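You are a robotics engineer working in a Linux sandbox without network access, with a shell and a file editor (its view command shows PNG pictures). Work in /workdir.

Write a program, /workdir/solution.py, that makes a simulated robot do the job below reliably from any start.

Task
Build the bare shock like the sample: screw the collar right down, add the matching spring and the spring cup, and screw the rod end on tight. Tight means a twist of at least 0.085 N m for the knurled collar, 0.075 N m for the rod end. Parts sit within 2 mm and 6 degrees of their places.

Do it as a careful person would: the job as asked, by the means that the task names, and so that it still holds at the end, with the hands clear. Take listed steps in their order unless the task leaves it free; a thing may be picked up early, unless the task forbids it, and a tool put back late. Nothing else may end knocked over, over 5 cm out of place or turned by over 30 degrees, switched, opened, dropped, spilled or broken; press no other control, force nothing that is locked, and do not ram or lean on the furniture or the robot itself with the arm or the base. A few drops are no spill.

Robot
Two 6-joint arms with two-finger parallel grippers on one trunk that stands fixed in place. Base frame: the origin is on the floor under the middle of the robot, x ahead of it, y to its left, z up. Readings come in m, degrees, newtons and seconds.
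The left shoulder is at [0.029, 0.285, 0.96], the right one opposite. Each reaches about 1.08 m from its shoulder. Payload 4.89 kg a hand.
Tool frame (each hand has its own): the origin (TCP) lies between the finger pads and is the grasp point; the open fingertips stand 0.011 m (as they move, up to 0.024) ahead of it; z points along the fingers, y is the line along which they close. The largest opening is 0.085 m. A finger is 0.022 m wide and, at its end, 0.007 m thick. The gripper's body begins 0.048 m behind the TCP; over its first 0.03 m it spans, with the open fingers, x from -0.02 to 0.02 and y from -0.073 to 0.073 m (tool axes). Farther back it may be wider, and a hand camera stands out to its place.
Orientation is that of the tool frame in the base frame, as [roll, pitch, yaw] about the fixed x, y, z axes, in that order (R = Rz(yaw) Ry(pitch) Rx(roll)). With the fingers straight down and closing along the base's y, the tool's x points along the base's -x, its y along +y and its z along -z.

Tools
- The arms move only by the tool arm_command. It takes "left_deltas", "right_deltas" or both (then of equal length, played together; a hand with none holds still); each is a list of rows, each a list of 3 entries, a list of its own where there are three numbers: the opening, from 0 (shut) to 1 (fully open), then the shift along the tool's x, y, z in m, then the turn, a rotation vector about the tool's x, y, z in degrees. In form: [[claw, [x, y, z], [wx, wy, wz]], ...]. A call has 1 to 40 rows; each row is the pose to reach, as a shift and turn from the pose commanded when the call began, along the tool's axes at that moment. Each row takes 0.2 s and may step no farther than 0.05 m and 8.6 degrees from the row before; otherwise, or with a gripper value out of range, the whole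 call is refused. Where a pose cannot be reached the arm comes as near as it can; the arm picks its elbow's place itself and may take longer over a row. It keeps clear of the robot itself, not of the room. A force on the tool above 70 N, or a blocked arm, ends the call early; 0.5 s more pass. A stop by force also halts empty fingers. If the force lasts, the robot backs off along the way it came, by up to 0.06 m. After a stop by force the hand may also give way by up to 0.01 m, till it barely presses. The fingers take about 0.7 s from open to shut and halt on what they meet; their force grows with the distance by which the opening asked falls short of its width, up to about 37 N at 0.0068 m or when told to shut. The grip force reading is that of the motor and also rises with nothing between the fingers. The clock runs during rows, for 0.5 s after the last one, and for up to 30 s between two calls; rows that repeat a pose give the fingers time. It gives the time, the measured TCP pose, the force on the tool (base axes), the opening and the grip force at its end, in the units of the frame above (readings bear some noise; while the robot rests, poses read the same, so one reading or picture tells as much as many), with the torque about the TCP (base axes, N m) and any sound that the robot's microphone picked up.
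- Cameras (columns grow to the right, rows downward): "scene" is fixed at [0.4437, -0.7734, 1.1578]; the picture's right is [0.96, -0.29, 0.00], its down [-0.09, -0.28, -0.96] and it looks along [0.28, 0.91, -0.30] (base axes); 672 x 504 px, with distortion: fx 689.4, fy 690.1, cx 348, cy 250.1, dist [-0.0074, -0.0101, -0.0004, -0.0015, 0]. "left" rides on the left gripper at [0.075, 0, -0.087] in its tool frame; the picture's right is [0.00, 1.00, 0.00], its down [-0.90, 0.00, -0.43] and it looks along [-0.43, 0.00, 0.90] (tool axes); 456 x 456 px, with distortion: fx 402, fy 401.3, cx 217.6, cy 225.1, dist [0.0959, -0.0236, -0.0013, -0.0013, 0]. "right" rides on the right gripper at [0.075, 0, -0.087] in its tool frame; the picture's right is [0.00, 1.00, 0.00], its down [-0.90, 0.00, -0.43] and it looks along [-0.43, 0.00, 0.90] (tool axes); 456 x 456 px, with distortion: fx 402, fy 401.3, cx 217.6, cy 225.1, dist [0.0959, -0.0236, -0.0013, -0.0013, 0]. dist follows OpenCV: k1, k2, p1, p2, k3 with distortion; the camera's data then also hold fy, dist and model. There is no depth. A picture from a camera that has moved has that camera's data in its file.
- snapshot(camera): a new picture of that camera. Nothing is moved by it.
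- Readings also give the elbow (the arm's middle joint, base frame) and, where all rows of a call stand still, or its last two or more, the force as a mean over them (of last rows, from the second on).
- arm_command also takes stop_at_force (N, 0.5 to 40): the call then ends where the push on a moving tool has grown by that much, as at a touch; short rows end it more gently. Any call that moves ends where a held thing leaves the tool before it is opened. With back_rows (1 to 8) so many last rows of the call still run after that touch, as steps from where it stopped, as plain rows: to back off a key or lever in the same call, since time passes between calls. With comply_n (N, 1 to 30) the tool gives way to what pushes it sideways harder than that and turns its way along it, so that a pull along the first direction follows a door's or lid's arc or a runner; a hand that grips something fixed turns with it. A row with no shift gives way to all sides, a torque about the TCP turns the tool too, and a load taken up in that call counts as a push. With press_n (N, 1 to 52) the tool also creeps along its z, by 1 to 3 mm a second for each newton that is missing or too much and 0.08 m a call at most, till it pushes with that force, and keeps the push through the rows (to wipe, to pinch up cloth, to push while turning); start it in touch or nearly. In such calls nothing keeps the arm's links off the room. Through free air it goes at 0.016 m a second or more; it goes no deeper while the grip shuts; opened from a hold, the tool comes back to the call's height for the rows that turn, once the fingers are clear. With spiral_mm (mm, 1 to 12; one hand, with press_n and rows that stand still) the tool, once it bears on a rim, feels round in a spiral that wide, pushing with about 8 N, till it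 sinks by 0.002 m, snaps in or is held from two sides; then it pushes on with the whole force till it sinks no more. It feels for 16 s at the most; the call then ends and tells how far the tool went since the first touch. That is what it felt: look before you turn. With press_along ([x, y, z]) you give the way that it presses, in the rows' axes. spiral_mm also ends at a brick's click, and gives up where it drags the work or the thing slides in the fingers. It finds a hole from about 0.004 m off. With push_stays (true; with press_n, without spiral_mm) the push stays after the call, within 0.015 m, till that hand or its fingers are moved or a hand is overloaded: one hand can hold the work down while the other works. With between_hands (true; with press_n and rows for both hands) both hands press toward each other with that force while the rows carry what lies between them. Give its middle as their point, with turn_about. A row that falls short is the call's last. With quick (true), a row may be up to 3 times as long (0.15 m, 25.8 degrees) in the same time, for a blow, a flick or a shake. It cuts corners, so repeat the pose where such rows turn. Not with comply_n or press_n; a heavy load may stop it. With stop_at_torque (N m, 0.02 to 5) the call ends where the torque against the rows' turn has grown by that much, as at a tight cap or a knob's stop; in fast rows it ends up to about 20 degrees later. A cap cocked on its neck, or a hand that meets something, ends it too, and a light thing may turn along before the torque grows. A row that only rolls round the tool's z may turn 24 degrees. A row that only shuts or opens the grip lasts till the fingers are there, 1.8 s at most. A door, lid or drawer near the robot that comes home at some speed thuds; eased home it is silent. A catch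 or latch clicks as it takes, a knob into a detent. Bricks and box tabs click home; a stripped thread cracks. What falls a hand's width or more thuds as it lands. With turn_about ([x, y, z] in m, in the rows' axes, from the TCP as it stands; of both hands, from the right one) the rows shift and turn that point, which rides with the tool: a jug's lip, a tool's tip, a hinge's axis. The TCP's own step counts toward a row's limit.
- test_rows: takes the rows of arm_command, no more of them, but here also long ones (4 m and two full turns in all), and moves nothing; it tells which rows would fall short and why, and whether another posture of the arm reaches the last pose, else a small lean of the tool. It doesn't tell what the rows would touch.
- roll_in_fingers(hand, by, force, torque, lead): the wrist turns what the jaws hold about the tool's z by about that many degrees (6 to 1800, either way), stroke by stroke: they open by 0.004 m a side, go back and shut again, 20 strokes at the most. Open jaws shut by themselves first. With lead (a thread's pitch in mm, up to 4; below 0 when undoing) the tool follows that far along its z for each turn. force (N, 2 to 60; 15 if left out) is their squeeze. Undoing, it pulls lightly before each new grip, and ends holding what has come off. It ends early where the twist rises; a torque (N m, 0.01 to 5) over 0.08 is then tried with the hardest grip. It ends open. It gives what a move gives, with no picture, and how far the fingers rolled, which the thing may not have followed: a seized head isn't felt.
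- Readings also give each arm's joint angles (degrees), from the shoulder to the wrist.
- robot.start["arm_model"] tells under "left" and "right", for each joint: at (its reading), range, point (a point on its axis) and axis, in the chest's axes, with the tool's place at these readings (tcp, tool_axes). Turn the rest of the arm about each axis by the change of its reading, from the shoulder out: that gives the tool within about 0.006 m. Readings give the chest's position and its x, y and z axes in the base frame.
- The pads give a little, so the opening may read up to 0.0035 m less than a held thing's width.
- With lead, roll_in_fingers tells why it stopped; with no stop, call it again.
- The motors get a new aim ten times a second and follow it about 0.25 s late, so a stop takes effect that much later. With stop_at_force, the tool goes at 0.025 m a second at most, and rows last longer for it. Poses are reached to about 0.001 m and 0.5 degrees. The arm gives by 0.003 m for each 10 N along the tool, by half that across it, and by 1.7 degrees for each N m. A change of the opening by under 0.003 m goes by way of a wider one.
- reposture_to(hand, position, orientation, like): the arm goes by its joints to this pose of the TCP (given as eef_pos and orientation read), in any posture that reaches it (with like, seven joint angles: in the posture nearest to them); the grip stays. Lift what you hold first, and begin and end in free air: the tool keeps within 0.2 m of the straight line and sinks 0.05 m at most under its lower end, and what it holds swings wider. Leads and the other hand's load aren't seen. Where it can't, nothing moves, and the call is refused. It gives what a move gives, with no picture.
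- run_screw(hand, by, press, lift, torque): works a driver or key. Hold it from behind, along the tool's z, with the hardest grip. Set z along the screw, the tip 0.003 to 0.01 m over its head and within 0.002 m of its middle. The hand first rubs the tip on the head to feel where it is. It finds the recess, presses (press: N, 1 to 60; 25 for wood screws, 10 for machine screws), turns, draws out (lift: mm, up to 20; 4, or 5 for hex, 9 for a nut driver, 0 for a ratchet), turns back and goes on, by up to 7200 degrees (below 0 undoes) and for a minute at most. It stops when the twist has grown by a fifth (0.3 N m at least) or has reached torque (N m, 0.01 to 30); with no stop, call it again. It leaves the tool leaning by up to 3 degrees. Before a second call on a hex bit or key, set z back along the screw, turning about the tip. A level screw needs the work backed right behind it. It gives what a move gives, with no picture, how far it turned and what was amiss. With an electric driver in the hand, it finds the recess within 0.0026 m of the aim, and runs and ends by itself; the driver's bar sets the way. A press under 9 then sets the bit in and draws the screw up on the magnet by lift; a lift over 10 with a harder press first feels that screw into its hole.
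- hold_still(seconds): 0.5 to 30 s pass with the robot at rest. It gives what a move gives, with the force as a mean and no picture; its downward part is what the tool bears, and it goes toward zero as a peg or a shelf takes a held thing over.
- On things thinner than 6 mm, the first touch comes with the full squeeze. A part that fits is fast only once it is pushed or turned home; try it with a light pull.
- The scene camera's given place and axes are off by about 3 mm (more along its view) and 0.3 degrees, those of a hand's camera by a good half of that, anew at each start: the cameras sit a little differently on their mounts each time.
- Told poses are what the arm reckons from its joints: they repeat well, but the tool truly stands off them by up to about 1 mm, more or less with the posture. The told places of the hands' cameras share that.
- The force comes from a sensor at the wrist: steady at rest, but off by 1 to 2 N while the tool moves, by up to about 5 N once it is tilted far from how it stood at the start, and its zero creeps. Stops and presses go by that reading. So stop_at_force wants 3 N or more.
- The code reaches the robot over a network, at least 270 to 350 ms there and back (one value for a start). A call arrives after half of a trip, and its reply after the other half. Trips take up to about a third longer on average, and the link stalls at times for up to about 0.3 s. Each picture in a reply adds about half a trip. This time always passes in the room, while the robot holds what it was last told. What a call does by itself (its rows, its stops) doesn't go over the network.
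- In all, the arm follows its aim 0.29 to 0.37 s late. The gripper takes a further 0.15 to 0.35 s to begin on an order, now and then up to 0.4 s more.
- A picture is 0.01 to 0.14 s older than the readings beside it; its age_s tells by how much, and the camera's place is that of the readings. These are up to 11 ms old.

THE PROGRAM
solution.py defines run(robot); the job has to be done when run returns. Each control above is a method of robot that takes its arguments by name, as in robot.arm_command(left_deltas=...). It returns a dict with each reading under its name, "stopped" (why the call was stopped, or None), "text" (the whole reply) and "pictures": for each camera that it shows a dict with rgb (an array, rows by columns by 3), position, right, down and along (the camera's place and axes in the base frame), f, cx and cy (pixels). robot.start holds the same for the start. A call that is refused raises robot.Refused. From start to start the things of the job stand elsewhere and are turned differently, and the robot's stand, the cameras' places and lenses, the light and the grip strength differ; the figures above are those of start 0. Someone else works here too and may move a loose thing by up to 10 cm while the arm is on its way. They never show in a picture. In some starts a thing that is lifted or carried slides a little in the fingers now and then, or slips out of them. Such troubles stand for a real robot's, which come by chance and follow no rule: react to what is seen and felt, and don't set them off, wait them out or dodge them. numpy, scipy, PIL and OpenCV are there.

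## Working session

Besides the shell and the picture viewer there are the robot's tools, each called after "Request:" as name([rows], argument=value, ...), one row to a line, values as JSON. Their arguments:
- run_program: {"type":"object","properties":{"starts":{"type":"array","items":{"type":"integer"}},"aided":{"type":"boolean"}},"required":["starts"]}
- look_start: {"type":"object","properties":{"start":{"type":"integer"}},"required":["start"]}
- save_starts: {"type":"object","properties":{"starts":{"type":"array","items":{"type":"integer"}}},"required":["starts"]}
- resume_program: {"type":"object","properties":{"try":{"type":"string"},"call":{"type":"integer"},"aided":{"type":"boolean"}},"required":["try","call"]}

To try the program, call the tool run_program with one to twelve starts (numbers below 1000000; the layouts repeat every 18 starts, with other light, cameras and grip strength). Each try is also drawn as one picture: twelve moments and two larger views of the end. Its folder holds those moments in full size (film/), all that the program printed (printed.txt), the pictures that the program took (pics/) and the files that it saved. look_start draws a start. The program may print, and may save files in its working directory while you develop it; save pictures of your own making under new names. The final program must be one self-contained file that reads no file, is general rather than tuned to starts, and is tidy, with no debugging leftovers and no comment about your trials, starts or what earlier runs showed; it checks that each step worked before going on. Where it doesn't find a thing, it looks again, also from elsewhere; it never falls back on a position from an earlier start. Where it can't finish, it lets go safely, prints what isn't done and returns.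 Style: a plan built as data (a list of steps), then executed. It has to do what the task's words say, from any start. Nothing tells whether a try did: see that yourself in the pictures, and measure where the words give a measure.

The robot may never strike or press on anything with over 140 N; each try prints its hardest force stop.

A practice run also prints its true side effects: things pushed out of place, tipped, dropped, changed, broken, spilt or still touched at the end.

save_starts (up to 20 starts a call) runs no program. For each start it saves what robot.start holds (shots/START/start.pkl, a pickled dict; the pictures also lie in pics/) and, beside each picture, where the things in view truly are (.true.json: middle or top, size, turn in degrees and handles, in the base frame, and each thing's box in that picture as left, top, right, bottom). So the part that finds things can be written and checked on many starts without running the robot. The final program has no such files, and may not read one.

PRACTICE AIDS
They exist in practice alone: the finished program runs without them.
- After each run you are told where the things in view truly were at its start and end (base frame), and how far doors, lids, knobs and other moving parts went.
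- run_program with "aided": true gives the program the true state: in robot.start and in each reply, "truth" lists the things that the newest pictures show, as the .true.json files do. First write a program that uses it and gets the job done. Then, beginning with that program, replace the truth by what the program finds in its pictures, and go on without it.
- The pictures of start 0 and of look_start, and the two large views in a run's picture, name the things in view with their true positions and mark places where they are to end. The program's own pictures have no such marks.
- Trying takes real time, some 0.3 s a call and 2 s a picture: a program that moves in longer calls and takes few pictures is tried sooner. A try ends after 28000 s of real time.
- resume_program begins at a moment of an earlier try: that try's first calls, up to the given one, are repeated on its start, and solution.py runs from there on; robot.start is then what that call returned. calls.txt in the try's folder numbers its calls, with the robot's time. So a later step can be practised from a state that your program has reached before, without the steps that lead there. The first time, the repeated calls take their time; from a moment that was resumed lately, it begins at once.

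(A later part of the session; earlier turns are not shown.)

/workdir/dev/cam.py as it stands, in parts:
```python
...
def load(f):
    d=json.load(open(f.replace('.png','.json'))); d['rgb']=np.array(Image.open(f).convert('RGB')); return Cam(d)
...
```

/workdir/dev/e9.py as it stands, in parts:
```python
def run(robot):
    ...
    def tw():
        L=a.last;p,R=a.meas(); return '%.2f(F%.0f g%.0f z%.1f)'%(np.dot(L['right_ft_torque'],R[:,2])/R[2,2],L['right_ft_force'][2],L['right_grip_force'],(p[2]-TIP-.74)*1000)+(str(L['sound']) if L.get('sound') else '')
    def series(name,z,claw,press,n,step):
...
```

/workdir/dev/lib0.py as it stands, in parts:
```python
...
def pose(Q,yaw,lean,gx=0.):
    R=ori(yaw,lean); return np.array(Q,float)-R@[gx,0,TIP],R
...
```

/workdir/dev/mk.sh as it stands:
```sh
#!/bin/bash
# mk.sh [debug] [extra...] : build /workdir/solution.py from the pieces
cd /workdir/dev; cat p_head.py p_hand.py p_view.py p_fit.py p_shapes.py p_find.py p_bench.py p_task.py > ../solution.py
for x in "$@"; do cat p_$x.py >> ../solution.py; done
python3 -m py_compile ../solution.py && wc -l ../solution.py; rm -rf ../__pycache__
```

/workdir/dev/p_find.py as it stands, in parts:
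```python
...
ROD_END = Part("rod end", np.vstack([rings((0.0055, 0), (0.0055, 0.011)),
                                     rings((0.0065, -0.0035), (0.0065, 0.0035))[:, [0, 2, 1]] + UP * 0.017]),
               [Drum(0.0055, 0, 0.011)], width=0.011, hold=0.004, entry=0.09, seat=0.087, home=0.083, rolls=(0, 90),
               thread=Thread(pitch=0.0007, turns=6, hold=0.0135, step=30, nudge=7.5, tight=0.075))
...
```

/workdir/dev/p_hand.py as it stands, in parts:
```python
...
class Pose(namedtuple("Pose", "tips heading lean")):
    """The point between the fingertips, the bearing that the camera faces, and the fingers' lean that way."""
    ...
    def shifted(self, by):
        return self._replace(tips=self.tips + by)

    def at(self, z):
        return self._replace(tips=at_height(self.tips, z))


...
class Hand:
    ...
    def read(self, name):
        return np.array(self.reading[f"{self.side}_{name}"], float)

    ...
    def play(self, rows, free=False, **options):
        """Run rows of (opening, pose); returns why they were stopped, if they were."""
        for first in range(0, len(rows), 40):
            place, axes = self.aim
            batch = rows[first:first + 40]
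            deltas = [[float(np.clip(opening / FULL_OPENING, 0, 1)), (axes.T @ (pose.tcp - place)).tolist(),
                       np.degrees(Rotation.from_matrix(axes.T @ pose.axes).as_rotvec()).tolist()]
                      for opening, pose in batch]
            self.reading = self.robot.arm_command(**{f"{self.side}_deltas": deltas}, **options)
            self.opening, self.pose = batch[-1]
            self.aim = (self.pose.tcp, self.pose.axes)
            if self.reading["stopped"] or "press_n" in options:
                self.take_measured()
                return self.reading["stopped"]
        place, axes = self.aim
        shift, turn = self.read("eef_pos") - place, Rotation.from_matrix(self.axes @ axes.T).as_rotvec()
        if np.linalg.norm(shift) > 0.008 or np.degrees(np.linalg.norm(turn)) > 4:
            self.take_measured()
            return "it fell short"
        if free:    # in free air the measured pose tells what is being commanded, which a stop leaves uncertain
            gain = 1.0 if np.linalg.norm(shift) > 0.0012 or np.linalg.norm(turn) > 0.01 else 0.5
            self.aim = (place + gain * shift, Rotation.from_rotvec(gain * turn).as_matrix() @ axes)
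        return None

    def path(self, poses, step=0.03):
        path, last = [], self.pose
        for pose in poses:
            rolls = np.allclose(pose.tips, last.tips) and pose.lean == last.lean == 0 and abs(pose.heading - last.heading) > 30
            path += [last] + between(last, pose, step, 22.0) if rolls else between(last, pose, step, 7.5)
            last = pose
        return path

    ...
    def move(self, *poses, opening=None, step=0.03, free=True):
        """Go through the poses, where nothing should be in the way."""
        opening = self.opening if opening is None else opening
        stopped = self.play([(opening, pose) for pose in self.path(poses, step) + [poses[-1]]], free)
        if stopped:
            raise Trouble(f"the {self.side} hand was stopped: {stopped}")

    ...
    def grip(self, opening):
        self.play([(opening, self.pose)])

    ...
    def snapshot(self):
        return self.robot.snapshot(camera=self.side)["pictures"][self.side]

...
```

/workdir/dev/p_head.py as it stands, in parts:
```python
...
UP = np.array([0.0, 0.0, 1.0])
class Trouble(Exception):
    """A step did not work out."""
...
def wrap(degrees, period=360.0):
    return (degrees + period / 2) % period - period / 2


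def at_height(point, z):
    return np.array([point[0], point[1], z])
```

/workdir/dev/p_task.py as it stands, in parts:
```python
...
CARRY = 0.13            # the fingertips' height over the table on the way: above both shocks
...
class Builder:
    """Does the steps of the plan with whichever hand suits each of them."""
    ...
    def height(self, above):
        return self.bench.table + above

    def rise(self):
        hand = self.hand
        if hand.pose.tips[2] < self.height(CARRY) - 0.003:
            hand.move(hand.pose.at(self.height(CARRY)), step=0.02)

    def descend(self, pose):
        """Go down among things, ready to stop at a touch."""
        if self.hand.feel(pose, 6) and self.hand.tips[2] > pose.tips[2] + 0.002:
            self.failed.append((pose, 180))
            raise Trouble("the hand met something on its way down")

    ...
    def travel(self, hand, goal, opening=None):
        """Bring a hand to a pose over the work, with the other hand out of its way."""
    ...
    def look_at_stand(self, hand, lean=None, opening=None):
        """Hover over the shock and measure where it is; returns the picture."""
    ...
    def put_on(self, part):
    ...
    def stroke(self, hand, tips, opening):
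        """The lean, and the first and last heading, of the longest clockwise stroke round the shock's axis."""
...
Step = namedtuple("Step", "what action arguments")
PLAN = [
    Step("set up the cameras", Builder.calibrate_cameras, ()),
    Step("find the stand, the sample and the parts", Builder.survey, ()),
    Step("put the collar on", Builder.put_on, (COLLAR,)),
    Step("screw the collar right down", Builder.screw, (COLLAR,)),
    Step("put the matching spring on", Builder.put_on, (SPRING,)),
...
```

Request:
run_program(starts=[86,74], aided=true)

```text
start 86: the program ran to its end; ended at 213 s after 108 calls; force stops 0; side effects: none; picture: runs/020_start86/film.png
truly, at the start (base frame, m): blue coil spring middle [0.712, -0.107, 0.756], turned -118.0 degrees; spring cup middle [0.727, -0.055, 0.745], turned -125.0 degrees; knurled collar middle [0.849, -0.138, 0.744], turned -118.0 degrees; rod end middle [0.771, -0.094, 0.752], turned 112.0 degrees; left front truck wheel middle [0.704, -0.456, 0.793], turned to 0.0 degrees (shut 0.0, open 360.0); left tow shackle middle [0.772, -0.36, 0.827], turned to 0.0 degrees (shut 0.0, open 100.0); yellow coil spring middle [0.737, 0.058, 0.756], turned -20.0 degrees; right tow shackle middle [0.828, -0.36, 0.827], turned to 0.0 degrees (shut 0.0, open 100.0); sample shock middle [0.826, 0.105, 0.794], turned -90.0 degrees; sandpaper sheet middle [0.783, -0.296, 0.741], its own corners [[0.806, -0.244, 0.74], [0.727, -0.286, 0.74], [0.76, -0.348, 0.74], [0.839, -0.306, 0.74]], 100% lying open; model truck middle [0.8, -0.609, 0.834], turned -90.0 degrees; temperature dial middle [0.862, -0.302, 0.816], turned to 0.0 degrees (shut 0.0, open 240.0); truck body shell middle [0.8, -0.633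, 0.892], turned -90.0 degrees; soldering station switch middle [0.844, -0.254, 0.762], turned to -12.0 degrees (shut -12.0, open 12.0); shock stand middle [0.826, -0.03, 0.785], turned -90.0 degrees; lamp board jig middle [0.985, 0.19, 0.749], turned -90.0 degrees
truly, at the end (base frame, m): blue coil spring middle [0.712, -0.107, 0.756], turned -118.0 degrees; spring cup middle [0.727, -0.055, 0.745], turned -125.0 degrees; knurled collar middle [0.849, -0.138, 0.744], turned -118.0 degrees; rod end middle [0.826, -0.029, 0.835], turned 96.0 degrees; left front truck wheel middle [0.704, -0.456, 0.793], turned to 0.0 degrees (shut 0.0, open 360.0); truck body shell middle [0.8, -0.633, 0.892], turned -90.0 degrees; model truck middle [0.8, -0.609, 0.834], turned -90.0 degrees; left rear truck wheel middle [0.704, -0.781, 0.793], turned to 0.0 degrees (shut 0.0, open 360.0); long nose pliers middle [0.726, -0.717, 0.744], turned -90.0 degrees
truly, parts that move: left front truck wheel turns from 0 (shut) to 360 (open) degrees: 0 at the start, 0 to 0 on the way, 0 at the end; left tow shackle turns from 0 (shut) to 100 (open) degrees: 0 at the start, 0 to 0 on the way, 0 at the end; right tow shackle turns from 0 (shut) to 100 (open) degrees: 0 at the start, 0 to 0 on the way, 0 at the end; temperature dial turns from 0 (shut) to 240 (open) degrees: 0 at the start, 0 to 0 on the way, 0 at the end; soldering station switch turns from -12 (shut) to 12 (open) degrees: -12 at the start, -12 to -12 on the way, -12 at the end; left rear truck wheel turns from 0 (shut) to 360 (open) degrees: 0 at the start, 0 to 0 on the way, 0 at the end; throttle lever slides from -22 (shut) to 22 (open) mm: -0 at the start, -0 to -0 on the way, -0 at the end; transmitter power switch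 turns from -12 (shut) to 12 (open) degrees: -12 at the start, -12 to -12 on the way, -12 at the end
[32] engaged ([117.0, -125.0, -90.0], 0.839)
[87] w0.0133 -54:-56/0.01(c-125 s0) -44:-45/0.02(c-125 s0) -38:-40/-0.00(c-125 s0)  F5 0.835
[104] w0.0067 -28:-28/0.02(c-125 s0) -18:-18/0.01(c-125 s0) -8:-8/0.03(c-125 s0) 2:0/0.29(c-125 s0) 12:1/0.35(c-125 s-8) 22:0/0.40(c-125 s-18)  F11 0.835
[108] The shock is built.

start 74: the program ran to its end; ended at 544 s after 295 calls; force stops 0; side effects: none; picture: runs/020_start74/film.png
truly, at the start (base frame, m): blue coil spring middle [0.804, 0.09, 0.756], turned 35.0 degrees; spring cup middle [0.769, 0.003, 0.745], turned -84.0 degrees; knurled collar middle [0.894, -0.047, 0.744], turned 153.0 degrees; rod end middle [0.807, -0.011, 0.752], turned 110.0 degrees; left tow shackle middle [0.822, -0.26, 0.827], turned to 0.0 degrees (shut 0.0, open 100.0); left front truck wheel middle [0.754, -0.356, 0.793], turned to 0.0 degrees (shut 0.0, open 360.0); right tow shackle middle [0.878, -0.26, 0.827], turned to 0.0 degrees (shut 0.0, open 100.0); left steering knuckle middle [0.78, -0.353, 0.795], turned to 0.0 degrees (shut -14.0, open 14.0); tie rod middle [0.838, -0.324, 0.806], slid to 0.0 (shut -0.008, open 0.008); temperature dial middle [0.912, -0.202, 0.816], turned to 0.0 degrees (shut 0.0, open 240.0); sandpaper sheet middle [0.833, -0.196, 0.741], its own corners [[0.856, -0.144, 0.74], [0.777, -0.187, 0.74], [0.81, -0.248, 0.74], [0.889, -0.206, 0.74]], 100% lying open; soldering station switch middle [0.894, -0.154, 0.762], turned to -12.0 degrees (shut -12.0, open 12.0); yellow coil spring middle [0.787, 0.158, 0.756], turned -20.0 degrees; model truck middle [0.85, -0.51, 0.834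], turned -90.0 degrees; soldering station middle [1.017, -0.2, 0.794], turned -90.0 degrees; sample shock middle [0.876, 0.205, 0.794], turned -90.0 degrees
truly, at the end (base frame, m): blue coil spring middle [0.876, 0.07, 0.8], turned 52.0 degrees; spring cup middle [0.876, 0.07, 0.818], turned -20.0 degrees; knurled collar middle [0.876, 0.07, 0.78], turned -90.0 degrees; rod end middle [0.876, 0.07, 0.835], turned 24.0 degrees; left rear truck wheel middle [0.754, -0.681, 0.793], turned to 0.0 degrees (shut 0.0, open 360.0); left front truck wheel middle [0.754, -0.356, 0.793], turned to 0.0 degrees (shut 0.0, open 360.0); truck body shell middle [0.85, -0.533, 0.892], turned -90.0 degrees; long nose pliers middle [0.776, -0.617, 0.744], turned -90.0 degrees; left steering knuckle middle [0.78, -0.353, 0.795], turned to 0.0 degrees (shut -14.0, open 14.0); small screw middle [0.797, -0.518, 0.742], turned -70.0 degrees
truly, parts that move: left tow shackle turns from 0 (shut) to 100 (open) degrees: 0 at the start, 0 to 0 on the way, 0 at the end; left front truck wheel turns from 0 (shut) to 360 (open) degrees: 0 at the start, 0 to 0 on the way, 0 at the end; right tow shackle turns from 0 (shut) to 100 (open) degrees: 0 at the start, 0 to 0 on the way, 0 at the end; left steering knuckle turns from -14 (shut) to 14 (open) degrees: 0 at the start, 0 to 0 on the way, 0 at the end; tie rod slides from -8 (shut) to 8 (open) mm: 0 at the start, 0 to 0 on the way, 0 at the end; temperature dial turns from 0 (shut) to 240 (open) degrees: 0 at the start, 0 to 0 on the way, 0 at the end; soldering station switch turns from -12 (shut) to 12 (open) degrees: -12 at the start, -12 to -12 on the way, -12 at the end; left rear truck wheel turns from 0 (shut) to 360 (open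) degrees: 0 at the start, 0 to 0 on the way, 0 at the end
[103] The collar is down and tight: 0.158 N m after 4.0 turns.
[174] engaged ([158.0, -49.0, -90.0], 0.839)
[225] w0.0067 -54:-53/0.02(c-49 s0)  F6 0.835
[284] w0.0132 -44:-42/0.02(c-49 s0) -34:-32/0.00(c-49 s0) -24:-22/0.01(c-49 s0) -14:-12/0.03(c-49 s0) -4:-2/0.05(c-50 s0) 6:8/0.01(c-50 s0) 16:18/0.03(c-50 s0) 26:28/0.01(c-50 s0) 36:37/0.04(c-51 s0) 46:47/0.05(c-51 s0) 56:57/0.05(c-51 s0) 66:67/0.04(c-51 s0) 76:77/0.10(c-52 s0) 86:86/0.08(c-52 s0) 96:96/0.13(c-52 s0) 106:106/0.11(c-52 s0) 116:115/0.11(c-53 s0) 126:125/0.11(c-53 s0) 136:134/0.13(c-53 s0) 146:144/0.13(c-54 s0) 156:153/0.20(c-54 s0) 166:161/0.16(c-54 s0) 176:164/0.15(c-55 s0) 186:165/0.13(c-55 s0) 196:166/0.07(c-55 s0) 206:166/0.02(c-55 s0) 216:166/-0.04(c-55 s0)  F3 0.835
[291] w0.0127 226:168/0.16(c-18 s36)  F9 0.835
[295] The shock is built.
```

```bash
cd /workdir; ls runs | tr '\n' ' '; for r in runs/011* runs/008* runs/007*; do echo "== $r"; cut -c1-420 $r/printed.txt | tail -22; done
```

```text
002_start17 003_start0 004_start0 005_start6 006_start0 007_start0 008_start0 009_start20 009_start21 009_start23 009_start24 009_start27 009_start29 009_start31 009_start33 010_start40 010_start42 010_start43 011_start42 012_start44 012_start48 012_start54 013_start54 014_start45 014_start50 014_start57 015_start45 015_start57 015_start58 015_start61 016_start58 016_start61 016_start62 017_start73 017_start77 017_start89 018_start74 018_start75 018_start79 018_start81 018_start82 018_start83 018_start85 018_start86 018_start87 018_start88 019_start74 019_start86 020_start74 020_start86 == runs/011_start42
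11 -0.009(F2 w12.9) -0.019(F0 w12.9) 
12 -0.000(F2 w6.7) 0.007(F2 w7.0) rod 0.837/-18.0 stand [0.923, -0.032]/-97.0
13 0.012(F1 w12.9) 0.010(F0 w12.9) 
14 0.007(F2 w6.7) -0.017(F0 w7.0) 
15 -0.009(F1 w12.9) 0.006(F1 w12.9) 
16 0.017(F1 w7.0) -0.002(F0 w7.0) rod 0.836/-18.0 stand [0.924, -0.031]/-100.0
17 -0.002(F1 w12.9)  0.035(F1 w12.9) -0.016(F1 w12.9) 0.003(F0 w12.9) rod 0.836/-108.0 stand [0.924, -0.031]/-100.0
18 0.003(F2 w6.7)  0.018(F2 w6.7) -0.011(F1 w6.7) 0.019(F0 w7.0) rod 0.836/163.0 stand [0.924, -0.032]/-100.0
19 -0.015(F1 w12.9)  0.017(F1 w12.9) 0.010(F1 w12.9) 0.012(F0 w12.9) rod 0.836/72.0 stand [0.924, -0.032]/-101.0
20 -0.003(F2 w6.7)  0.016(F2 w6.7) 0.000(F1 w7.0) 0.014(F1 w7.0) rod 0.835/-17.0 stand [0.924, -0.032]/-101.0
21 0.032(F1 w12.9)  0.001(F2 w12.9) -0.045(F1 w12.9) 0.014(F1 w12.9) rod 0.835/-108.0 stand [0.924, -0.032]/-101.0
22 0.019(F1 w6.7)  0.024(F1 w6.7) 0.017(F1 w6.7) 0.035(F1 w7.0) rod 0.835/163.0 stand [0.923, -0.032]/-101.0
23 0.011(F1 w12.9)  0.054(F1 w12.9) 0.045(F0 w12.9) 0.037(F1 w12.9) rod 0.835/73.0 stand [0.922, -0.031]/-105.0
24 0.024(F1 w6.7)  0.030(F1 w7.0) 0.171(F1 w7.0) rod 0.835/13.0 stand [0.923, -0.031]/-120.0
press 0.049(F4 w7.0) 0.151(F6 w7.0) 0.166(F4 w7.0) 0.132(F4 w7.0) 0.143(F5 w7.0) rod 0.835/-16.0 stand [0.923, -0.032]/-121.0
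unpress -0.007(F2 w7.0)
open -0.008(F0 w20.7) rod 0.835/-17.0 stand [0.923, -0.032]/-121.0
press 0.045(F5 w12.9) 0.127(F5 w13.3) 0.182(F6 w13.3) 0.183(F6 w13.3) 0.139(F4 w13.3) 0.040(F4 w13.3) 0.148(F2 w13.3) 0.195(F3 w13.3) 0.208(F3 w13.3) rod 0.835/-73.0 stand [0.921, -0.031]/-130.0
unpress 0.047(F1 w13.3)
open 0.006(F0 w21.1) rod 0.835/-74.0 stand [0.921, -0.031]/-131.0
reverse
-0.091(F3 w12.9) -0.151(F2 w13.3) -0.174(F4 w13.3) -0.112(F4 w13.3) -0.116(F5 w13.3) -0.133(F5 w13.3) -0.164(F5 w13.3) -0.165(F5 w13.3) -0.127(F5 w13.3) -0.107(F5 w13.3) -0.134(F5 w13.3) -0.091(F5 w13.3) rod 0.835/-21.0 stand [0.922, -0.035]/-123.0
== runs/008_start0
[(112, -0.07, 3.7), (104, -0.09, 3.6), (96, -0.11, 3.0), (88, -0.11, 4.4), (80, -0.12, 3.6), (72, -0.13, 2.5), (64, -0.12, 2.0), (56, -0.18, 2.7), (48, -0.13, 1.8), (40, -0.16, 2.5)]
[('rod end', [0.824, -0.031, 0.835], 61.0, 0, [0.823, 0.846]), ('shock stand', [0.824, -0.031, 0.785], -100.0, 0, [0.74, 0.83])]
[(32, -0.1, 8.5), (24, -0.13, 6.9), (15, -0.11, 7.7), (8, -0.13, 7.2), (0, -0.12, 8.7), (-8, -0.1, 9.3)]
[('rod end', [0.824, -0.03, 0.835], 15.0, 0, [0.823, 0.846]), ('shock stand', [0.824, -0.03, 0.785], -101.0, 0, [0.74, 0.83])]
[(-16, -0.16, 15.0), (-24, -0.16, 15.1), (-32, -0.17, 16.1), (-40, -0.15, 15.1), (-48, -0.15, 14.7), (-56, -0.17, 15.2)]
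[('rod end', [0.824, -0.029, 0.835], -30.0, 0, [0.823, 0.846]), ('shock stand', [0.824, -0.029, 0.785], -104.0, 0, [0.74, 0.83])]
[(-64, -0.19, 24.3), (-72, -0.24, 25.0), (-80, -0.08, 23.8), (-88, -0.23, 24.6), (-96, -0.24, 25.2), (-104, -0.19, 24.6), (-112, -0.25, 24.4), (-120, -0.36, 25.7)]
[('rod end', [0.824, -0.029, 0.834], -84.0, 0, [0.823, 0.846]), ('shock stand', [0.824, -0.029, 0.785], -104.0, 0, [0.74, 0.83])]
== runs/007_start0
  down t300 Q[824.7, -29.3, 838.8] yaw0 F[0.5, -0.1, 0.9] tz0.01 w0.0109 g37 7 (right hand): the force on the tool changed 
  spiral t308 Q[824.4, -32.8, 836.6] yaw0 F[2.1, 1.8, -0.7] tz-0.01 w0.0109 g36 3 (right hand): it sank and bears again, or i 
["right joints allow a turn about the tool's z of: [150.0, -190.0]", 'the right tool went since the first touch: [-0.0002, -0.0034, -0.0022]', 'stopped in row 3 (right hand): it sank and bears again, or is held from two sides; the commanded pose is now the measured one']
[('rod end', [0.824, -0.032, 0.839], 177.0, 0, [0.828, 0.851]), ('shock stand', [0.824, -0.032, 0.785], -96.0, 0, [0.74, 0.83])]
[('rod end', [0.824, -0.032, 0.839], 177.0, 0, [0.827, 0.851])]
turn0 t321 Q[825.3, -31.2, 831.0] yaw-110 F[-1.6, -2.9, -0.1] tz0.00 w0.0109 g37  
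turn1 t331 Q[824.8, -31.0, 830.0] yaw-110 F[-2.1, -0.2, 0.4] tz-0.01 w0.0141 g37  
turn2 t340 Q[826.3, -30.0, 829.5] yaw-110 F[-0.2, 1.6, -0.1] tz-0.00 w0.0109 g37  
turn3 t349 Q[825.4, -30.5, 829.5] yaw-110 F[-0.7, 0.1, 0.1] tz-0.00 w0.0141 g37  
turn4 t358 Q[825.9, -30.2, 829.1] yaw-110 F[1.0, -0.2, 0.3] tz-0.02 w0.0109 g37  
turn5 t367 Q[825.5, -30.8, 828.8] yaw-110 F[-1.4, -3.0, 0.1] tz-0.01 w0.0141 g37  
turn6 t376 Q[825.9, -30.5, 827.9] yaw-110 F[0.1, -0.2, -0.8] tz-0.00 w0.0109 g37  
turn7 t385 Q[825.4, -30.7, 827.8] yaw-98 F[0.3, 0.0, 0.3] tz0.03 w0.0131 g37 12 (right hand): the torque grew by the amoun 
[('rod end', [0.825, -0.03, 0.835], 176.0, 0, [0.823, 0.847]), ('shock stand', [0.825, -0.03, 0.785], -97.0, 0, [0.74, 0.83])]
[(-100, -0.06, 0.2), (-103, -0.07, 0.0), (-106, -0.07, 0.2), (-109, -0.06, 0.5), (-112, -0.05, 0.2), (-114, -0.07, 0.0)]
[('rod end', [0.825, -0.03, 0.835], 158.0, 0, [0.823, 0.847]), ('shock stand', [0.825, -0.03, 0.785], -97.0, 0, [0.74, 0.83])]
[(-118, -0.05, 3.4), (-121, -0.07, 4.5), (-124, -0.07, 3.8), (-127, -0.09, 3.4)]
[('rod end', [0.825, -0.03, 0.835], 146.0, 0, [0.823, 0.847]), ('shock stand', [0.825, -0.03, 0.785], -97.0, 0, [0.74, 0.83])]
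[(-129, -0.09, 7.3), (-132, -0.1, 6.4), (-136, -0.07, 7.6), (-138, -0.09, 6.8)]
[('rod end', [0.825, -0.03, 0.835], 134.0, 0, [0.823, 0.847]), ('shock stand', [0.825, -0.03, 0.785], -97.0, 0, [0.74, 0.83])]
[(-141, -0.09, 10.5), (-144, -0.09, 9.8), (-148, -0.1, 10.5), (-150, -0.1, 10.5)]
[('rod end', [0.825, -0.03, 0.835], 122.0, 0, [0.823, 0.847]), ('shock stand', [0.825, -0.03, 0.785], -97.0, 0, [0.74, 0.83])]
```

```bash
cd /workdir/dev; cat > p_x1.py <<'E'


# ================= practice only: twist of the rod end against its true turn
def probe(self):
    bench, part = self.bench, ROD_END
    y = bench.stand.place[1]; mode = 'bare' if y < -0.01 else 'up' if y < .045 else 'stack'; print(mode)
    def truth():
        T = {t['name']: t for t in self.robot.snapshot(camera=self.hand.side)['truth']}
        return [(T[n]['yaw'] if n in T else np.nan) for n in ('rod end', 'spring cup', 'shock stand')], T['rod end']['centre'][2] if 'rod end' in T else 0, T
    if mode == 'bare': Builder.bears = lambda self, part, foot: True
    else:
        if mode == 'up':
            tp = Builder.turn_part
            def short(self, part, last, twists, zero):
                a = min(self.hand.pose.heading - last, 360 * (3.5 - self.turns[part])); self.turns[part] += a / 360
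                self.hand.move(self.hand.pose._replace(heading=self.hand.pose.heading - a), free=False); twists.append(0); return self.turns[part] > 3.49
            Builder.turn_part = short
        for s in FULL[2:6]: assert _carry(self, s)
    self.put_on(part); hand = self.hand; gap = .021
    self.rise(); y0 = truth(); print('engaged', y0[:2], {k: v for k, v in y0[2].get('rod end', {}).items() if k != 'box'})
    turns = 0.0; begin = 4.7 if mode == 'up' else 5.85
    tips = lambda: at_height(bench.stand.place, self.height(max(part.home, part.seat - .0007 * turns) + part.thread.hold))
    strokes = {h: self.stroke(h, tips(), gap) for h in self.hands}
    hand = min(self.hands, key=lambda h: strokes[h][0] - (h is self.hand) if strokes[h] else 99)
    lean, first, last = strokes[hand]; self.look_at_stand(hand, opening=gap)
    start = Pose(tips(), first - (first - self.last_heading) % 90, lean)
    self.travel(hand, start.at(self.height(CARRY))); self.descend(start); idle = []; done = False
    def go(p):
        keep = hand.play([(hand.opening, q) for q in hand.path([p]) + [p]])
        if keep == 'it fell short': hand.pose = p; hand.aim = AIM(hand, p)
        elif keep: raise Trouble(keep)
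    AIM = lambda hand, p: (p.tcp, p.axes)
    def reading():
        tw = hand.twist - np.mean(idle); (r, c, s), z, T = truth()
        true = (y0[0][0] - y0[0][2]) - (r - s); ang = 360 * (turns - 6); true = ang + wrap(true - ang)
        return tw, s, z, '%.0f/%.2f%s ' % (true, tw, ' SOUND' if hand.reading.get('sound') else '')
    while not done:
        hand.move(start); idle.append(hand.twist); hand.grip(0)
        if hand.width > .01 and turns > begin - 1:
            hand.grip(gap); start = start._replace(heading=start.heading - 90); hand.move(start); hand.grip(0)
        out = 'w%.4f ' % hand.width
        go(start.shifted(-UP * (.0035 if turns < begin - .8 else .013)))
        while hand.pose.heading > last + 1 and not done:
            a = min(hand.pose.heading - last, max(12 if mode != 'bare' else 3, 360 * (begin + .11 * (mode == 'bare') - turns)))
            go(hand.pose._replace(heading=hand.pose.heading - a)); turns += a / 360
            if turns > begin - .01:
                tw, s, z, text = reading(); out += text
                done = tw > (.45 if mode != 'bare' else .2) or abs(s + 90) > 20 or turns > 7.6
        if turns > begin - .01: print(out, 'F%.0f' % hand.read('ft_force')[2], 'z', z, 's', s + 90)
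        if done:
            out = 'reverse '
            for a in [2] * 8 + [12] * (2 if mode == 'bare' else 8):
                if hand.pose.heading + a > first + 10: break
                go(hand.pose._replace(heading=hand.pose.heading + a)); turns -= a / 360; out += reading()[3]
            print(out)
        h = hand.pose.heading
        go(hand.pose._replace(tips=tips())); hand.grip(gap); start = Pose(tips(), first - (first - h) % 90, lean)
TRIES = 1; FULL = list(PLAN); _carry = carry_out
PLAN[2:] = [Step("probe", probe, ())]
E
./mk.sh debug x1
```

```text
1354 ../solution.py
```

Request:
run_program(starts=[86,74,79], aided=true)

```text
start 86: the program ran to its end; ended at 257 s after 147 calls; force stops 0; side effects: none; picture: runs/021_start86/film.png
truly, at the start (base frame, m): blue coil spring middle [0.712, -0.107, 0.756], turned -118.0 degrees; spring cup middle [0.727, -0.055, 0.745], turned -125.0 degrees; knurled collar middle [0.849, -0.138, 0.744], turned -118.0 degrees; rod end middle [0.771, -0.094, 0.752], turned 112.0 degrees; left front truck wheel middle [0.704, -0.456, 0.793], turned to 0.0 degrees (shut 0.0, open 360.0); left tow shackle middle [0.772, -0.36, 0.827], turned to 0.0 degrees (shut 0.0, open 100.0); yellow coil spring middle [0.737, 0.058, 0.756], turned -20.0 degrees; right tow shackle middle [0.828, -0.36, 0.827], turned to 0.0 degrees (shut 0.0, open 100.0); sample shock middle [0.826, 0.105, 0.794], turned -90.0 degrees; sandpaper sheet middle [0.783, -0.296, 0.741], its own corners [[0.806, -0.244, 0.74], [0.727, -0.286, 0.74], [0.76, -0.348, 0.74], [0.839, -0.306, 0.74]], 100% lying open; model truck middle [0.8, -0.609, 0.834], turned -90.0 degrees; temperature dial middle [0.862, -0.302, 0.816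], turned to 0.0 degrees (shut 0.0, open 240.0); truck body shell middle [0.8, -0.633, 0.892], turned -90.0 degrees; soldering station switch middle [0.844, -0.254, 0.762], turned to -12.0 degrees (shut -12.0, open 12.0); shock stand middle [0.826, -0.03, 0.785], turned -90.0 degrees; lamp board jig middle [0.985, 0.19, 0.749], turned -90.0 degrees
truly, at the end (base frame, m): blue coil spring middle [0.712, -0.107, 0.756], turned -118.0 degrees; spring cup middle [0.727, -0.055, 0.745], turned -125.0 degrees; knurled collar middle [0.849, -0.138, 0.744], turned -118.0 degrees; rod end middle [0.826, -0.03, 0.835], turned 154.0 degrees; left front truck wheel middle [0.704, -0.456, 0.793], turned to 0.0 degrees (shut 0.0, open 360.0); truck body shell middle [0.8, -0.633, 0.892], turned -90.0 degrees; model truck middle [0.8, -0.609, 0.834], turned -90.0 degrees; left rear truck wheel middle [0.704, -0.781, 0.793], turned to 0.0 degrees (shut 0.0, open 360.0); long nose pliers middle [0.726, -0.717, 0.744], turned -90.0 degrees
truly, parts that move: left front truck wheel turns from 0 (shut) to 360 (open) degrees: 0 at the start, 0 to 0 on the way, 0 at the end; left tow shackle turns from 0 (shut) to 100 (open) degrees: 0 at the start, 0 to 0 on the way, 0 at the end; right tow shackle turns from 0 (shut) to 100 (open) degrees: 0 at the start, 0 to 0 on the way, 0 at the end; temperature dial turns from 0 (shut) to 240 (open) degrees: 0 at the start, 0 to 0 on the way, 0 at the end; soldering station switch turns from -12 (shut) to 12 (open) degrees: -12 at the start, -12 to -12 on the way, -12 at the end; left rear truck wheel turns from 0 (shut) to 360 (open) degrees: 0 at the start, 0 to 0 on the way, 0 at the end; throttle lever slides from -22 (shut) to 22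 (open) mm: -0 at the start, -0 to -0 on the way, -0 at the end; transmitter power switch turns from -12 (shut) to 12 (open) degrees: -12 at the start, -12 to -12 on the way, -12 at the end
[11] bare
[36] engaged ([116.0, -125.0, -90.0], 0.839) {'name': 'rod end', 'centre': [0.826, -0.03, 0.839], 'size': [0.013, 0.011, 0.024], 'yaw': 116.0, 'tilt': 0, 'foot_top_z': [0.827, 0.851]}
[123] w0.0067 -16/0.03 -13/0.05 -10/0.02 -7/0.04 -4/0.05 -1/0.02 0/0.32  F24 z 0.835 s 0.0
[143] reverse 0/-0.04 -2/-0.05 -4/-0.05 -5/-0.04 -7/-0.09 -9/-0.02 -12/-0.04 -14/-0.01 -26/0.00 -37/-0.02 
[147] The shock is built.

start 74: the program ran to its end; ended at 690 s after 405 calls; force stops 0; side effects: none; picture: runs/021_start74/film.png
truly, at the start (base frame, m): blue coil spring middle [0.804, 0.09, 0.756], turned 35.0 degrees; spring cup middle [0.769, 0.003, 0.745], turned -84.0 degrees; knurled collar middle [0.894, -0.047, 0.744], turned 153.0 degrees; rod end middle [0.807, -0.011, 0.752], turned 110.0 degrees; left tow shackle middle [0.822, -0.26, 0.827], turned to 0.0 degrees (shut 0.0, open 100.0); left front truck wheel middle [0.754, -0.356, 0.793], turned to 0.0 degrees (shut 0.0, open 360.0); right tow shackle middle [0.878, -0.26, 0.827], turned to 0.0 degrees (shut 0.0, open 100.0); left steering knuckle middle [0.78, -0.353, 0.795], turned to 0.0 degrees (shut -14.0, open 14.0); tie rod middle [0.838, -0.324, 0.806], slid to 0.0 (shut -0.008, open 0.008); temperature dial middle [0.912, -0.202, 0.816], turned to 0.0 degrees (shut 0.0, open 240.0); sandpaper sheet middle [0.833, -0.196, 0.741], its own corners [[0.856, -0.144, 0.74], [0.777, -0.187, 0.74], [0.81, -0.248, 0.74], [0.889, -0.206, 0.74]], 100% lying open; soldering station switch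 middle [0.894, -0.154, 0.762], turned to -12.0 degrees (shut -12.0, open 12.0); yellow coil spring middle [0.787, 0.158, 0.756], turned -20.0 degrees; model truck middle [0.85, -0.51, 0.834], turned -90.0 degrees; soldering station middle [1.017, -0.2, 0.794], turned -90.0 degrees; sample shock middle [0.876, 0.205, 0.794], turned -90.0 degrees
truly, at the end (base frame, m): blue coil spring middle [0.876, 0.069, 0.8], turned 21.0 degrees; spring cup middle [0.876, 0.069, 0.817], turned -74.0 degrees; knurled collar middle [0.876, 0.069, 0.78], turned -127.0 degrees; rod end middle [0.876, 0.069, 0.834], turned 154.0 degrees; left rear truck wheel middle [0.754, -0.681, 0.793], turned to 0.0 degrees (shut 0.0, open 360.0); left front truck wheel middle [0.754, -0.356, 0.793], turned to 0.0 degrees (shut 0.0, open 360.0); truck body shell middle [0.85, -0.533, 0.892], turned -90.0 degrees; long nose pliers middle [0.776, -0.617, 0.744], turned -90.0 degrees; left steering knuckle middle [0.78, -0.353, 0.795], turned to 0.0 degrees (shut -14.0, open 14.0); small screw middle [0.797, -0.518, 0.742], turned -70.0 degrees
truly, parts that move: left tow shackle turns from 0 (shut) to 100 (open) degrees: 0 at the start, 0 to 0 on the way, 0 at the end; left front truck wheel turns from 0 (shut) to 360 (open) degrees: 0 at the start, 0 to 0 on the way, 0 at the end; right tow shackle turns from 0 (shut) to 100 (open) degrees: 0 at the start, 0 to 0 on the way, 0 at the end; left steering knuckle turns from -14 (shut) to 14 (open) degrees: 0 at the start, 0 to 0 on the way, 0 at the end; tie rod slides from -8 (shut) to 8 (open) mm: 0 at the start, 0 to 0 on the way, 0 at the end; temperature dial turns from 0 (shut) to 240 (open) degrees: 0 at the start, 0 to 0 on the way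, 0 at the end; soldering station switch turns from -12 (shut) to 12 (open) degrees: -12 at the start, -12 to -12 on the way, -12 at the end; left rear truck wheel turns from 0 (shut) to 360 (open) degrees: 0 at the start, 0 to 0 on the way, 0 at the end
[11] stack
[99] The collar is down and tight: 0.180 N m after 4.0 turns.
[160] engaged ([157.0, -46.0, -90.0], 0.839) {'name': 'rod end', 'centre': [0.876, 0.069, 0.839], 'size': [0.013, 0.011, 0.024], 'yaw': 157.0, 'tilt': 0, 'foot_top_z': [0.827, 0.851]}
[240] w0.0067 -55/0.01 -53/0.02  F22 z 0.835 s 0.0
[275] w0.0073 -41/0.01 -29/-0.02 -17/0.03 -5/0.01 7/0.03 19/0.01 31/0.01 43/0.02 55/0.03 67/0.01 79/0.04 91/0.01 103/0.02 115/0.02 127/0.01  F20 z 0.835 s 0.0
[310] w0.0073 139/0.04 151/0.05 163/0.04 175/0.05 187/0.06 199/0.06 211/0.05 222/0.11 234/0.09 246/0.11 258/0.12 270/0.11 282/0.10 293/0.13 306/0.16  F18 z 0.834 s 0.0
[345] w0.0073 316/0.19 328/0.16 340/0.22 352/0.22 363/0.33 370/0.36 370/0.27 370/0.29 370/0.20 370/0.11 370/0.05 369/-0.03 370/0.21 370/0.26 370/0.14  F7 z 0.834 s -1.0
[369] w0.0120 369/0.21 369/0.15 369/0.10 369/-0.01 369/-0.01 729/0.28 729/0.16 729/0.15  F8 z 0.834 s -2.0
[401] reverse 729/-0.03 729/-0.05 728/-0.02 728/-0.04 728/-0.04 727/-0.02 727/-0.02 727/-0.02 727/-0.06 365/-0.12 364/-0.09 363/-0.08 362/-0.04 362/0.04 362/-0.02 361/-0.06 
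[405] The shock is built.

start 79: the program ran to its end; ended at 555 s after 350 calls; force stops 0; side effects: none; picture: runs/021_start79/film.png
truly, at the start (base frame, m): blue coil spring middle [0.708, 0.067, 0.756], turned -77.0 degrees; spring cup middle [0.729, -0.004, 0.745], turned -169.0 degrees; knurled collar middle [0.889, -0.092, 0.744], turned 117.0 degrees; rod end middle [0.813, -0.062, 0.752], turned -109.0 degrees; yellow coil spring middle [0.737, 0.108, 0.756], turned -20.0 degrees; sample shock middle [0.826, 0.155, 0.794], turned -90.0 degrees; left tow shackle middle [0.772, -0.31, 0.827], turned to 0.0 degrees (shut 0.0, open 100.0); left front truck wheel middle [0.704, -0.406, 0.793], turned to 0.0 degrees (shut 0.0, open 360.0); shock stand middle [0.826, 0.02, 0.785], turned -90.0 degrees; left steering knuckle middle [0.73, -0.403, 0.795], turned to 0.0 degrees (shut -14.0, open 14.0); right tow shackle middle [0.828, -0.31, 0.827], turned to 0.0 degrees (shut 0.0, open 100.0); tie rod middle [0.788, -0.374, 0.806], slid to 0.0 (shut -0.008, open 0.008); sandpaper sheet middle [0.783, -0.246, 0.741], its own corners [[0.806, -0.194, 0.74], [0.727, -0.237, 0.74], [0.76, -0.298, 0.74], [0.839, -0.256, 0.74]], 100% lying open; temperature dial middle [0.862, -0.252, 0.816], turned to 0.0 degrees (shut 0.0, open 240.0); throttle lever middle [0.99, 0.129, 0.796], slid to -0.0 (shut -0.022, open 0.022); transmitter power switch middle [0.978, 0.092, 0.78], turned to -12.0 degrees (shut -12.0, open 12.0)
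truly, at the end (base frame, m): blue coil spring middle [0.826, 0.02, 0.8], turned 100.0 degrees; spring cup middle [0.826, 0.02, 0.818], turned 10.0 degrees; knurled collar middle [0.827, 0.02, 0.78], turned -136.0 degrees; rod end middle [0.827, 0.02, 0.835], turned -133.0 degrees; left front truck wheel middle [0.704, -0.406, 0.793], turned to 0.0 degrees (shut 0.0, open 360.0); left steering knuckle middle [0.73, -0.403, 0.795], turned to 0.0 degrees (shut -14.0, open 14.0); truck body shell middle [0.8, -0.583, 0.892], turned -90.0 degrees; left rear truck wheel middle [0.704, -0.731, 0.793], turned to 0.0 degrees (shut 0.0, open 360.0); model truck middle [0.8, -0.56, 0.834], turned -90.0 degrees; long nose pliers middle [0.725, -0.667, 0.744], turned -90.0 degrees; tie rod middle [0.788, -0.374, 0.806], slid to 0.0 (shut -0.008, open 0.008); left tow shackle middle [0.772, -0.31, 0.827], turned to 0.0 degrees (shut 0.0, open 100.0)
truly, parts that move: left tow shackle turns from 0 (shut) to 100 (open) degrees: 0 at the start, 0 to 0 on the way, 0 at the end; left front truck wheel turns from 0 (shut) to 360 (open) degrees: 0 at the start, 0 to 0 on the way, 0 at the end; left steering knuckle turns from -14 (shut) to 14 (open) degrees: 0 at the start, 0 to 0 on the way, 0 at the end; right tow shackle turns from 0 (shut) to 100 (open) degrees: 0 at the start, 0 to 0 on the way, 0 at the end; tie rod slides from -8 (shut) to 8 (open) mm: 0 at the start, 0 to 0 on the way, 0 at the end; temperature dial turns from 0 (shut) to 240 (open) degrees: 0 at the start, 0 to 0 on the way, 0 at the end; throttle lever slides from -22 (shut) to 22 (open) mm: -0 at the start, -0 to -0 on the way, -0 at the end; transmitter power switch turns from -12 (shut) to 12 (open)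 degrees: -12 at the start, -12 to -12 on the way, -12 at the end
[11] up
[72] The collar is down and tight: 0.000 N m after 3.5 turns.
[139] engaged ([-149.0, -172.0, -90.0], 0.839) {'name': 'rod end', 'centre': [0.826, 0.02, 0.839], 'size': [0.013, 0.011, 0.024], 'yaw': -149.0, 'tilt': 0, 'foot_top_z': [0.827, 0.851]}
[217] w0.0068 -467/-0.00 -455/0.03 -443/-0.00 -431/0.02 -419/-0.02 -407/-0.00 -397/0.04  F21 z 0.836 s 0.0
[252] w0.0068 -385/-0.00 -373/-0.01 -361/0.03 -349/0.03 -337/-0.00 -325/0.02 -313/0.01 -301/0.02 -289/0.02 -277/0.03 -265/0.05 -253/0.02 -241/0.03 -229/0.02 -217/0.04  F20 z 0.835 s 0.0
[287] w0.0072 -205/0.02 -193/0.02 -181/0.02 -169/0.02 -157/-0.00 -145/-0.01 -133/0.01 -121/0.02 -109/0.02 -97/0.04 -85/0.05 -73/0.03 -61/0.02 -49/0.02 -37/0.01  F16 z 0.835 s 0.0
[314] w0.0072 -25/0.07 -13/0.05 -1/0.03 11/0.07 23/0.09 35/0.08 46/0.14 59/0.09 70/0.08 82/0.13 86/0.51  F19 z 0.835 s 0.0
[346] reverse 86/0.34 86/0.40 86/0.40 86/0.13 85/-0.03 84/-0.08 82/-0.06 80/-0.09 68/-0.10 56/-0.09 44/-0.06 32/-0.04 20/-0.02 8/-0.03 -4/-0.01 -16/-0.02 
[350] The shock is built.
```

```bash
cd /workdir; grep -h -o "SOUND.*" runs/*/trace.txt | sort | uniq -c | sort -rn | head; python3 - <<'E'
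import pickle
L=pickle.load(open('/workdir/runs/010_start42/log.pkl','rb'))
for p in L[-8:]:
    t=p['truth']; print(p['n'],p['tag'][:40],[(k,t[k]['centre'][2],t[k]['yaw']) for k in ('rod end','spring cup','shock stand') if k in t])
s=pickle.load(open('/workdir/shots/0/start.pkl','rb')); print([k for k in s])
E
head -12 runs/011_start42/printed.txt | cut -c1-200; grep -n "sound\|heard" dev/e*.py dev/lib0.py dev/d1.py | head; grep -il "thud\|crack\|click" runs/*/printed.txt runs/*/calls.txt | head
```

```text
185 look<look_at_part<take [('rod end', 0.752, 116.0), ('spring cup', 0.818, -164.0), ('shock stand', 0.785, -92.0)]
188 look<look_at_part<take [('rod end', 0.752, 116.0), ('spring cup', 0.818, -164.0), ('shock stand', 0.785, -92.0)]
192 look<take<put_on [('rod end', 0.752, 117.0), ('spring cup', 0.818, -164.0), ('shock stand', 0.785, -92.0)]
194 look<take<put_on [('rod end', 0.8, 117.0), ('spring cup', 0.818, -164.0), ('shock stand', 0.785, -92.0)]
197 look<look_at_stand<put_on [('rod end', 0.871, 113.0), ('spring cup', 0.818, -164.0), ('shock stand', 0.785, -92.0)]
201 look<put_on [('rod end', 0.848, 114.0), ('spring cup', 0.818, -164.0), ('shock stand', 0.785, -92.0)]
206 look<look_at_stand<put_on [('rod end', 0.839, 113.0), ('spring cup', 0.818, -164.0), ('shock stand', 0.785, -92.0)]
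349 look<look_at_stand<screw [('rod end', 0.835, -12.0), ('spring cup', 0.818, 163.0), ('shock stand', 0.785, -122.0)]
['stopped', 'text', 'time', 'left_eef_pos', 'left_orientation', 'left_ft_force', 'left_ft_torque', 'left_grip_width', 'left_grip_force', 'left_joint angles', 'left_elbow', 'right_eef_pos', 'right_orientation', 'right_ft_force', 'right_ft_torque', 'right_grip_width', 'right_grip_force', 'right_joint angles', 'right_elbow', 'chest position', 'chest axes', 'pictures', 'arm_model']
rod 0.839/113.0 stand [0.925, -0.031]/-92.0
0 -0.004(F2 w7.0) 0.004(F0 w6.7) rod 0.839/-19.0 stand [0.925, -0.031]/-92.0
1 0.010(F0 w12.9) 0.023(F1 w12.9) 
2 -0.021(F3 w7.0) -0.029(F1 w6.7) 
3 0.030(F2 w12.9) 0.008(F-0 w13.3) 
4 -0.004(F2 w6.7) 0.025(F0 w6.7) rod 0.838/-18.0 stand [0.926, -0.031]/-93.0
5 0.014(F1 w12.9) -0.003(F0 w13.3) 
6 -0.021(F2 w7.0) 0.011(F0 w7.0) 
7 0.027(F1 w12.9) 0.001(F2 w13.3) 
8 0.003(F2 w7.0) 0.008(F0 w6.7) rod 0.837/-17.0 stand [0.925, -0.031]/-93.0
9 -0.001(F1 w13.3) -0.002(F0 w12.9) 
10 0.003(F3 w6.7) 0.013(F1 w7.0) 
dev/e9.py:8:        L=a.last;p,R=a.meas(); return '%.2f(F%.0f g%.0f z%.1f)'%(np.dot(L['right_ft_torque'],R[:,2])/R[2,2],L['right_ft_force'][2],L['right_grip_force'],(p[2]-TIP-.74)*1000)+(str(L['sound']) if L.get('sound') else '')
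dev/lib0.py:53:    print(f"{tag} t{L['time']:.0f} Q{q.round(1).tolist()} yaw{np.degrees(np.arctan2(-R[0,1],R[1,1])):.0f} F{L[h+'_ft_force']} tz{np.dot(L[h+'_ft_torque'],R[:,2]):.2f} w{L[h+'_grip_width']} g{L[h+'_grip_force']:.0f}",(L['stopped'] or '')[15:60], [v for k,v in L.items() if 'sound' in k or 'hear' in k] or '')
```

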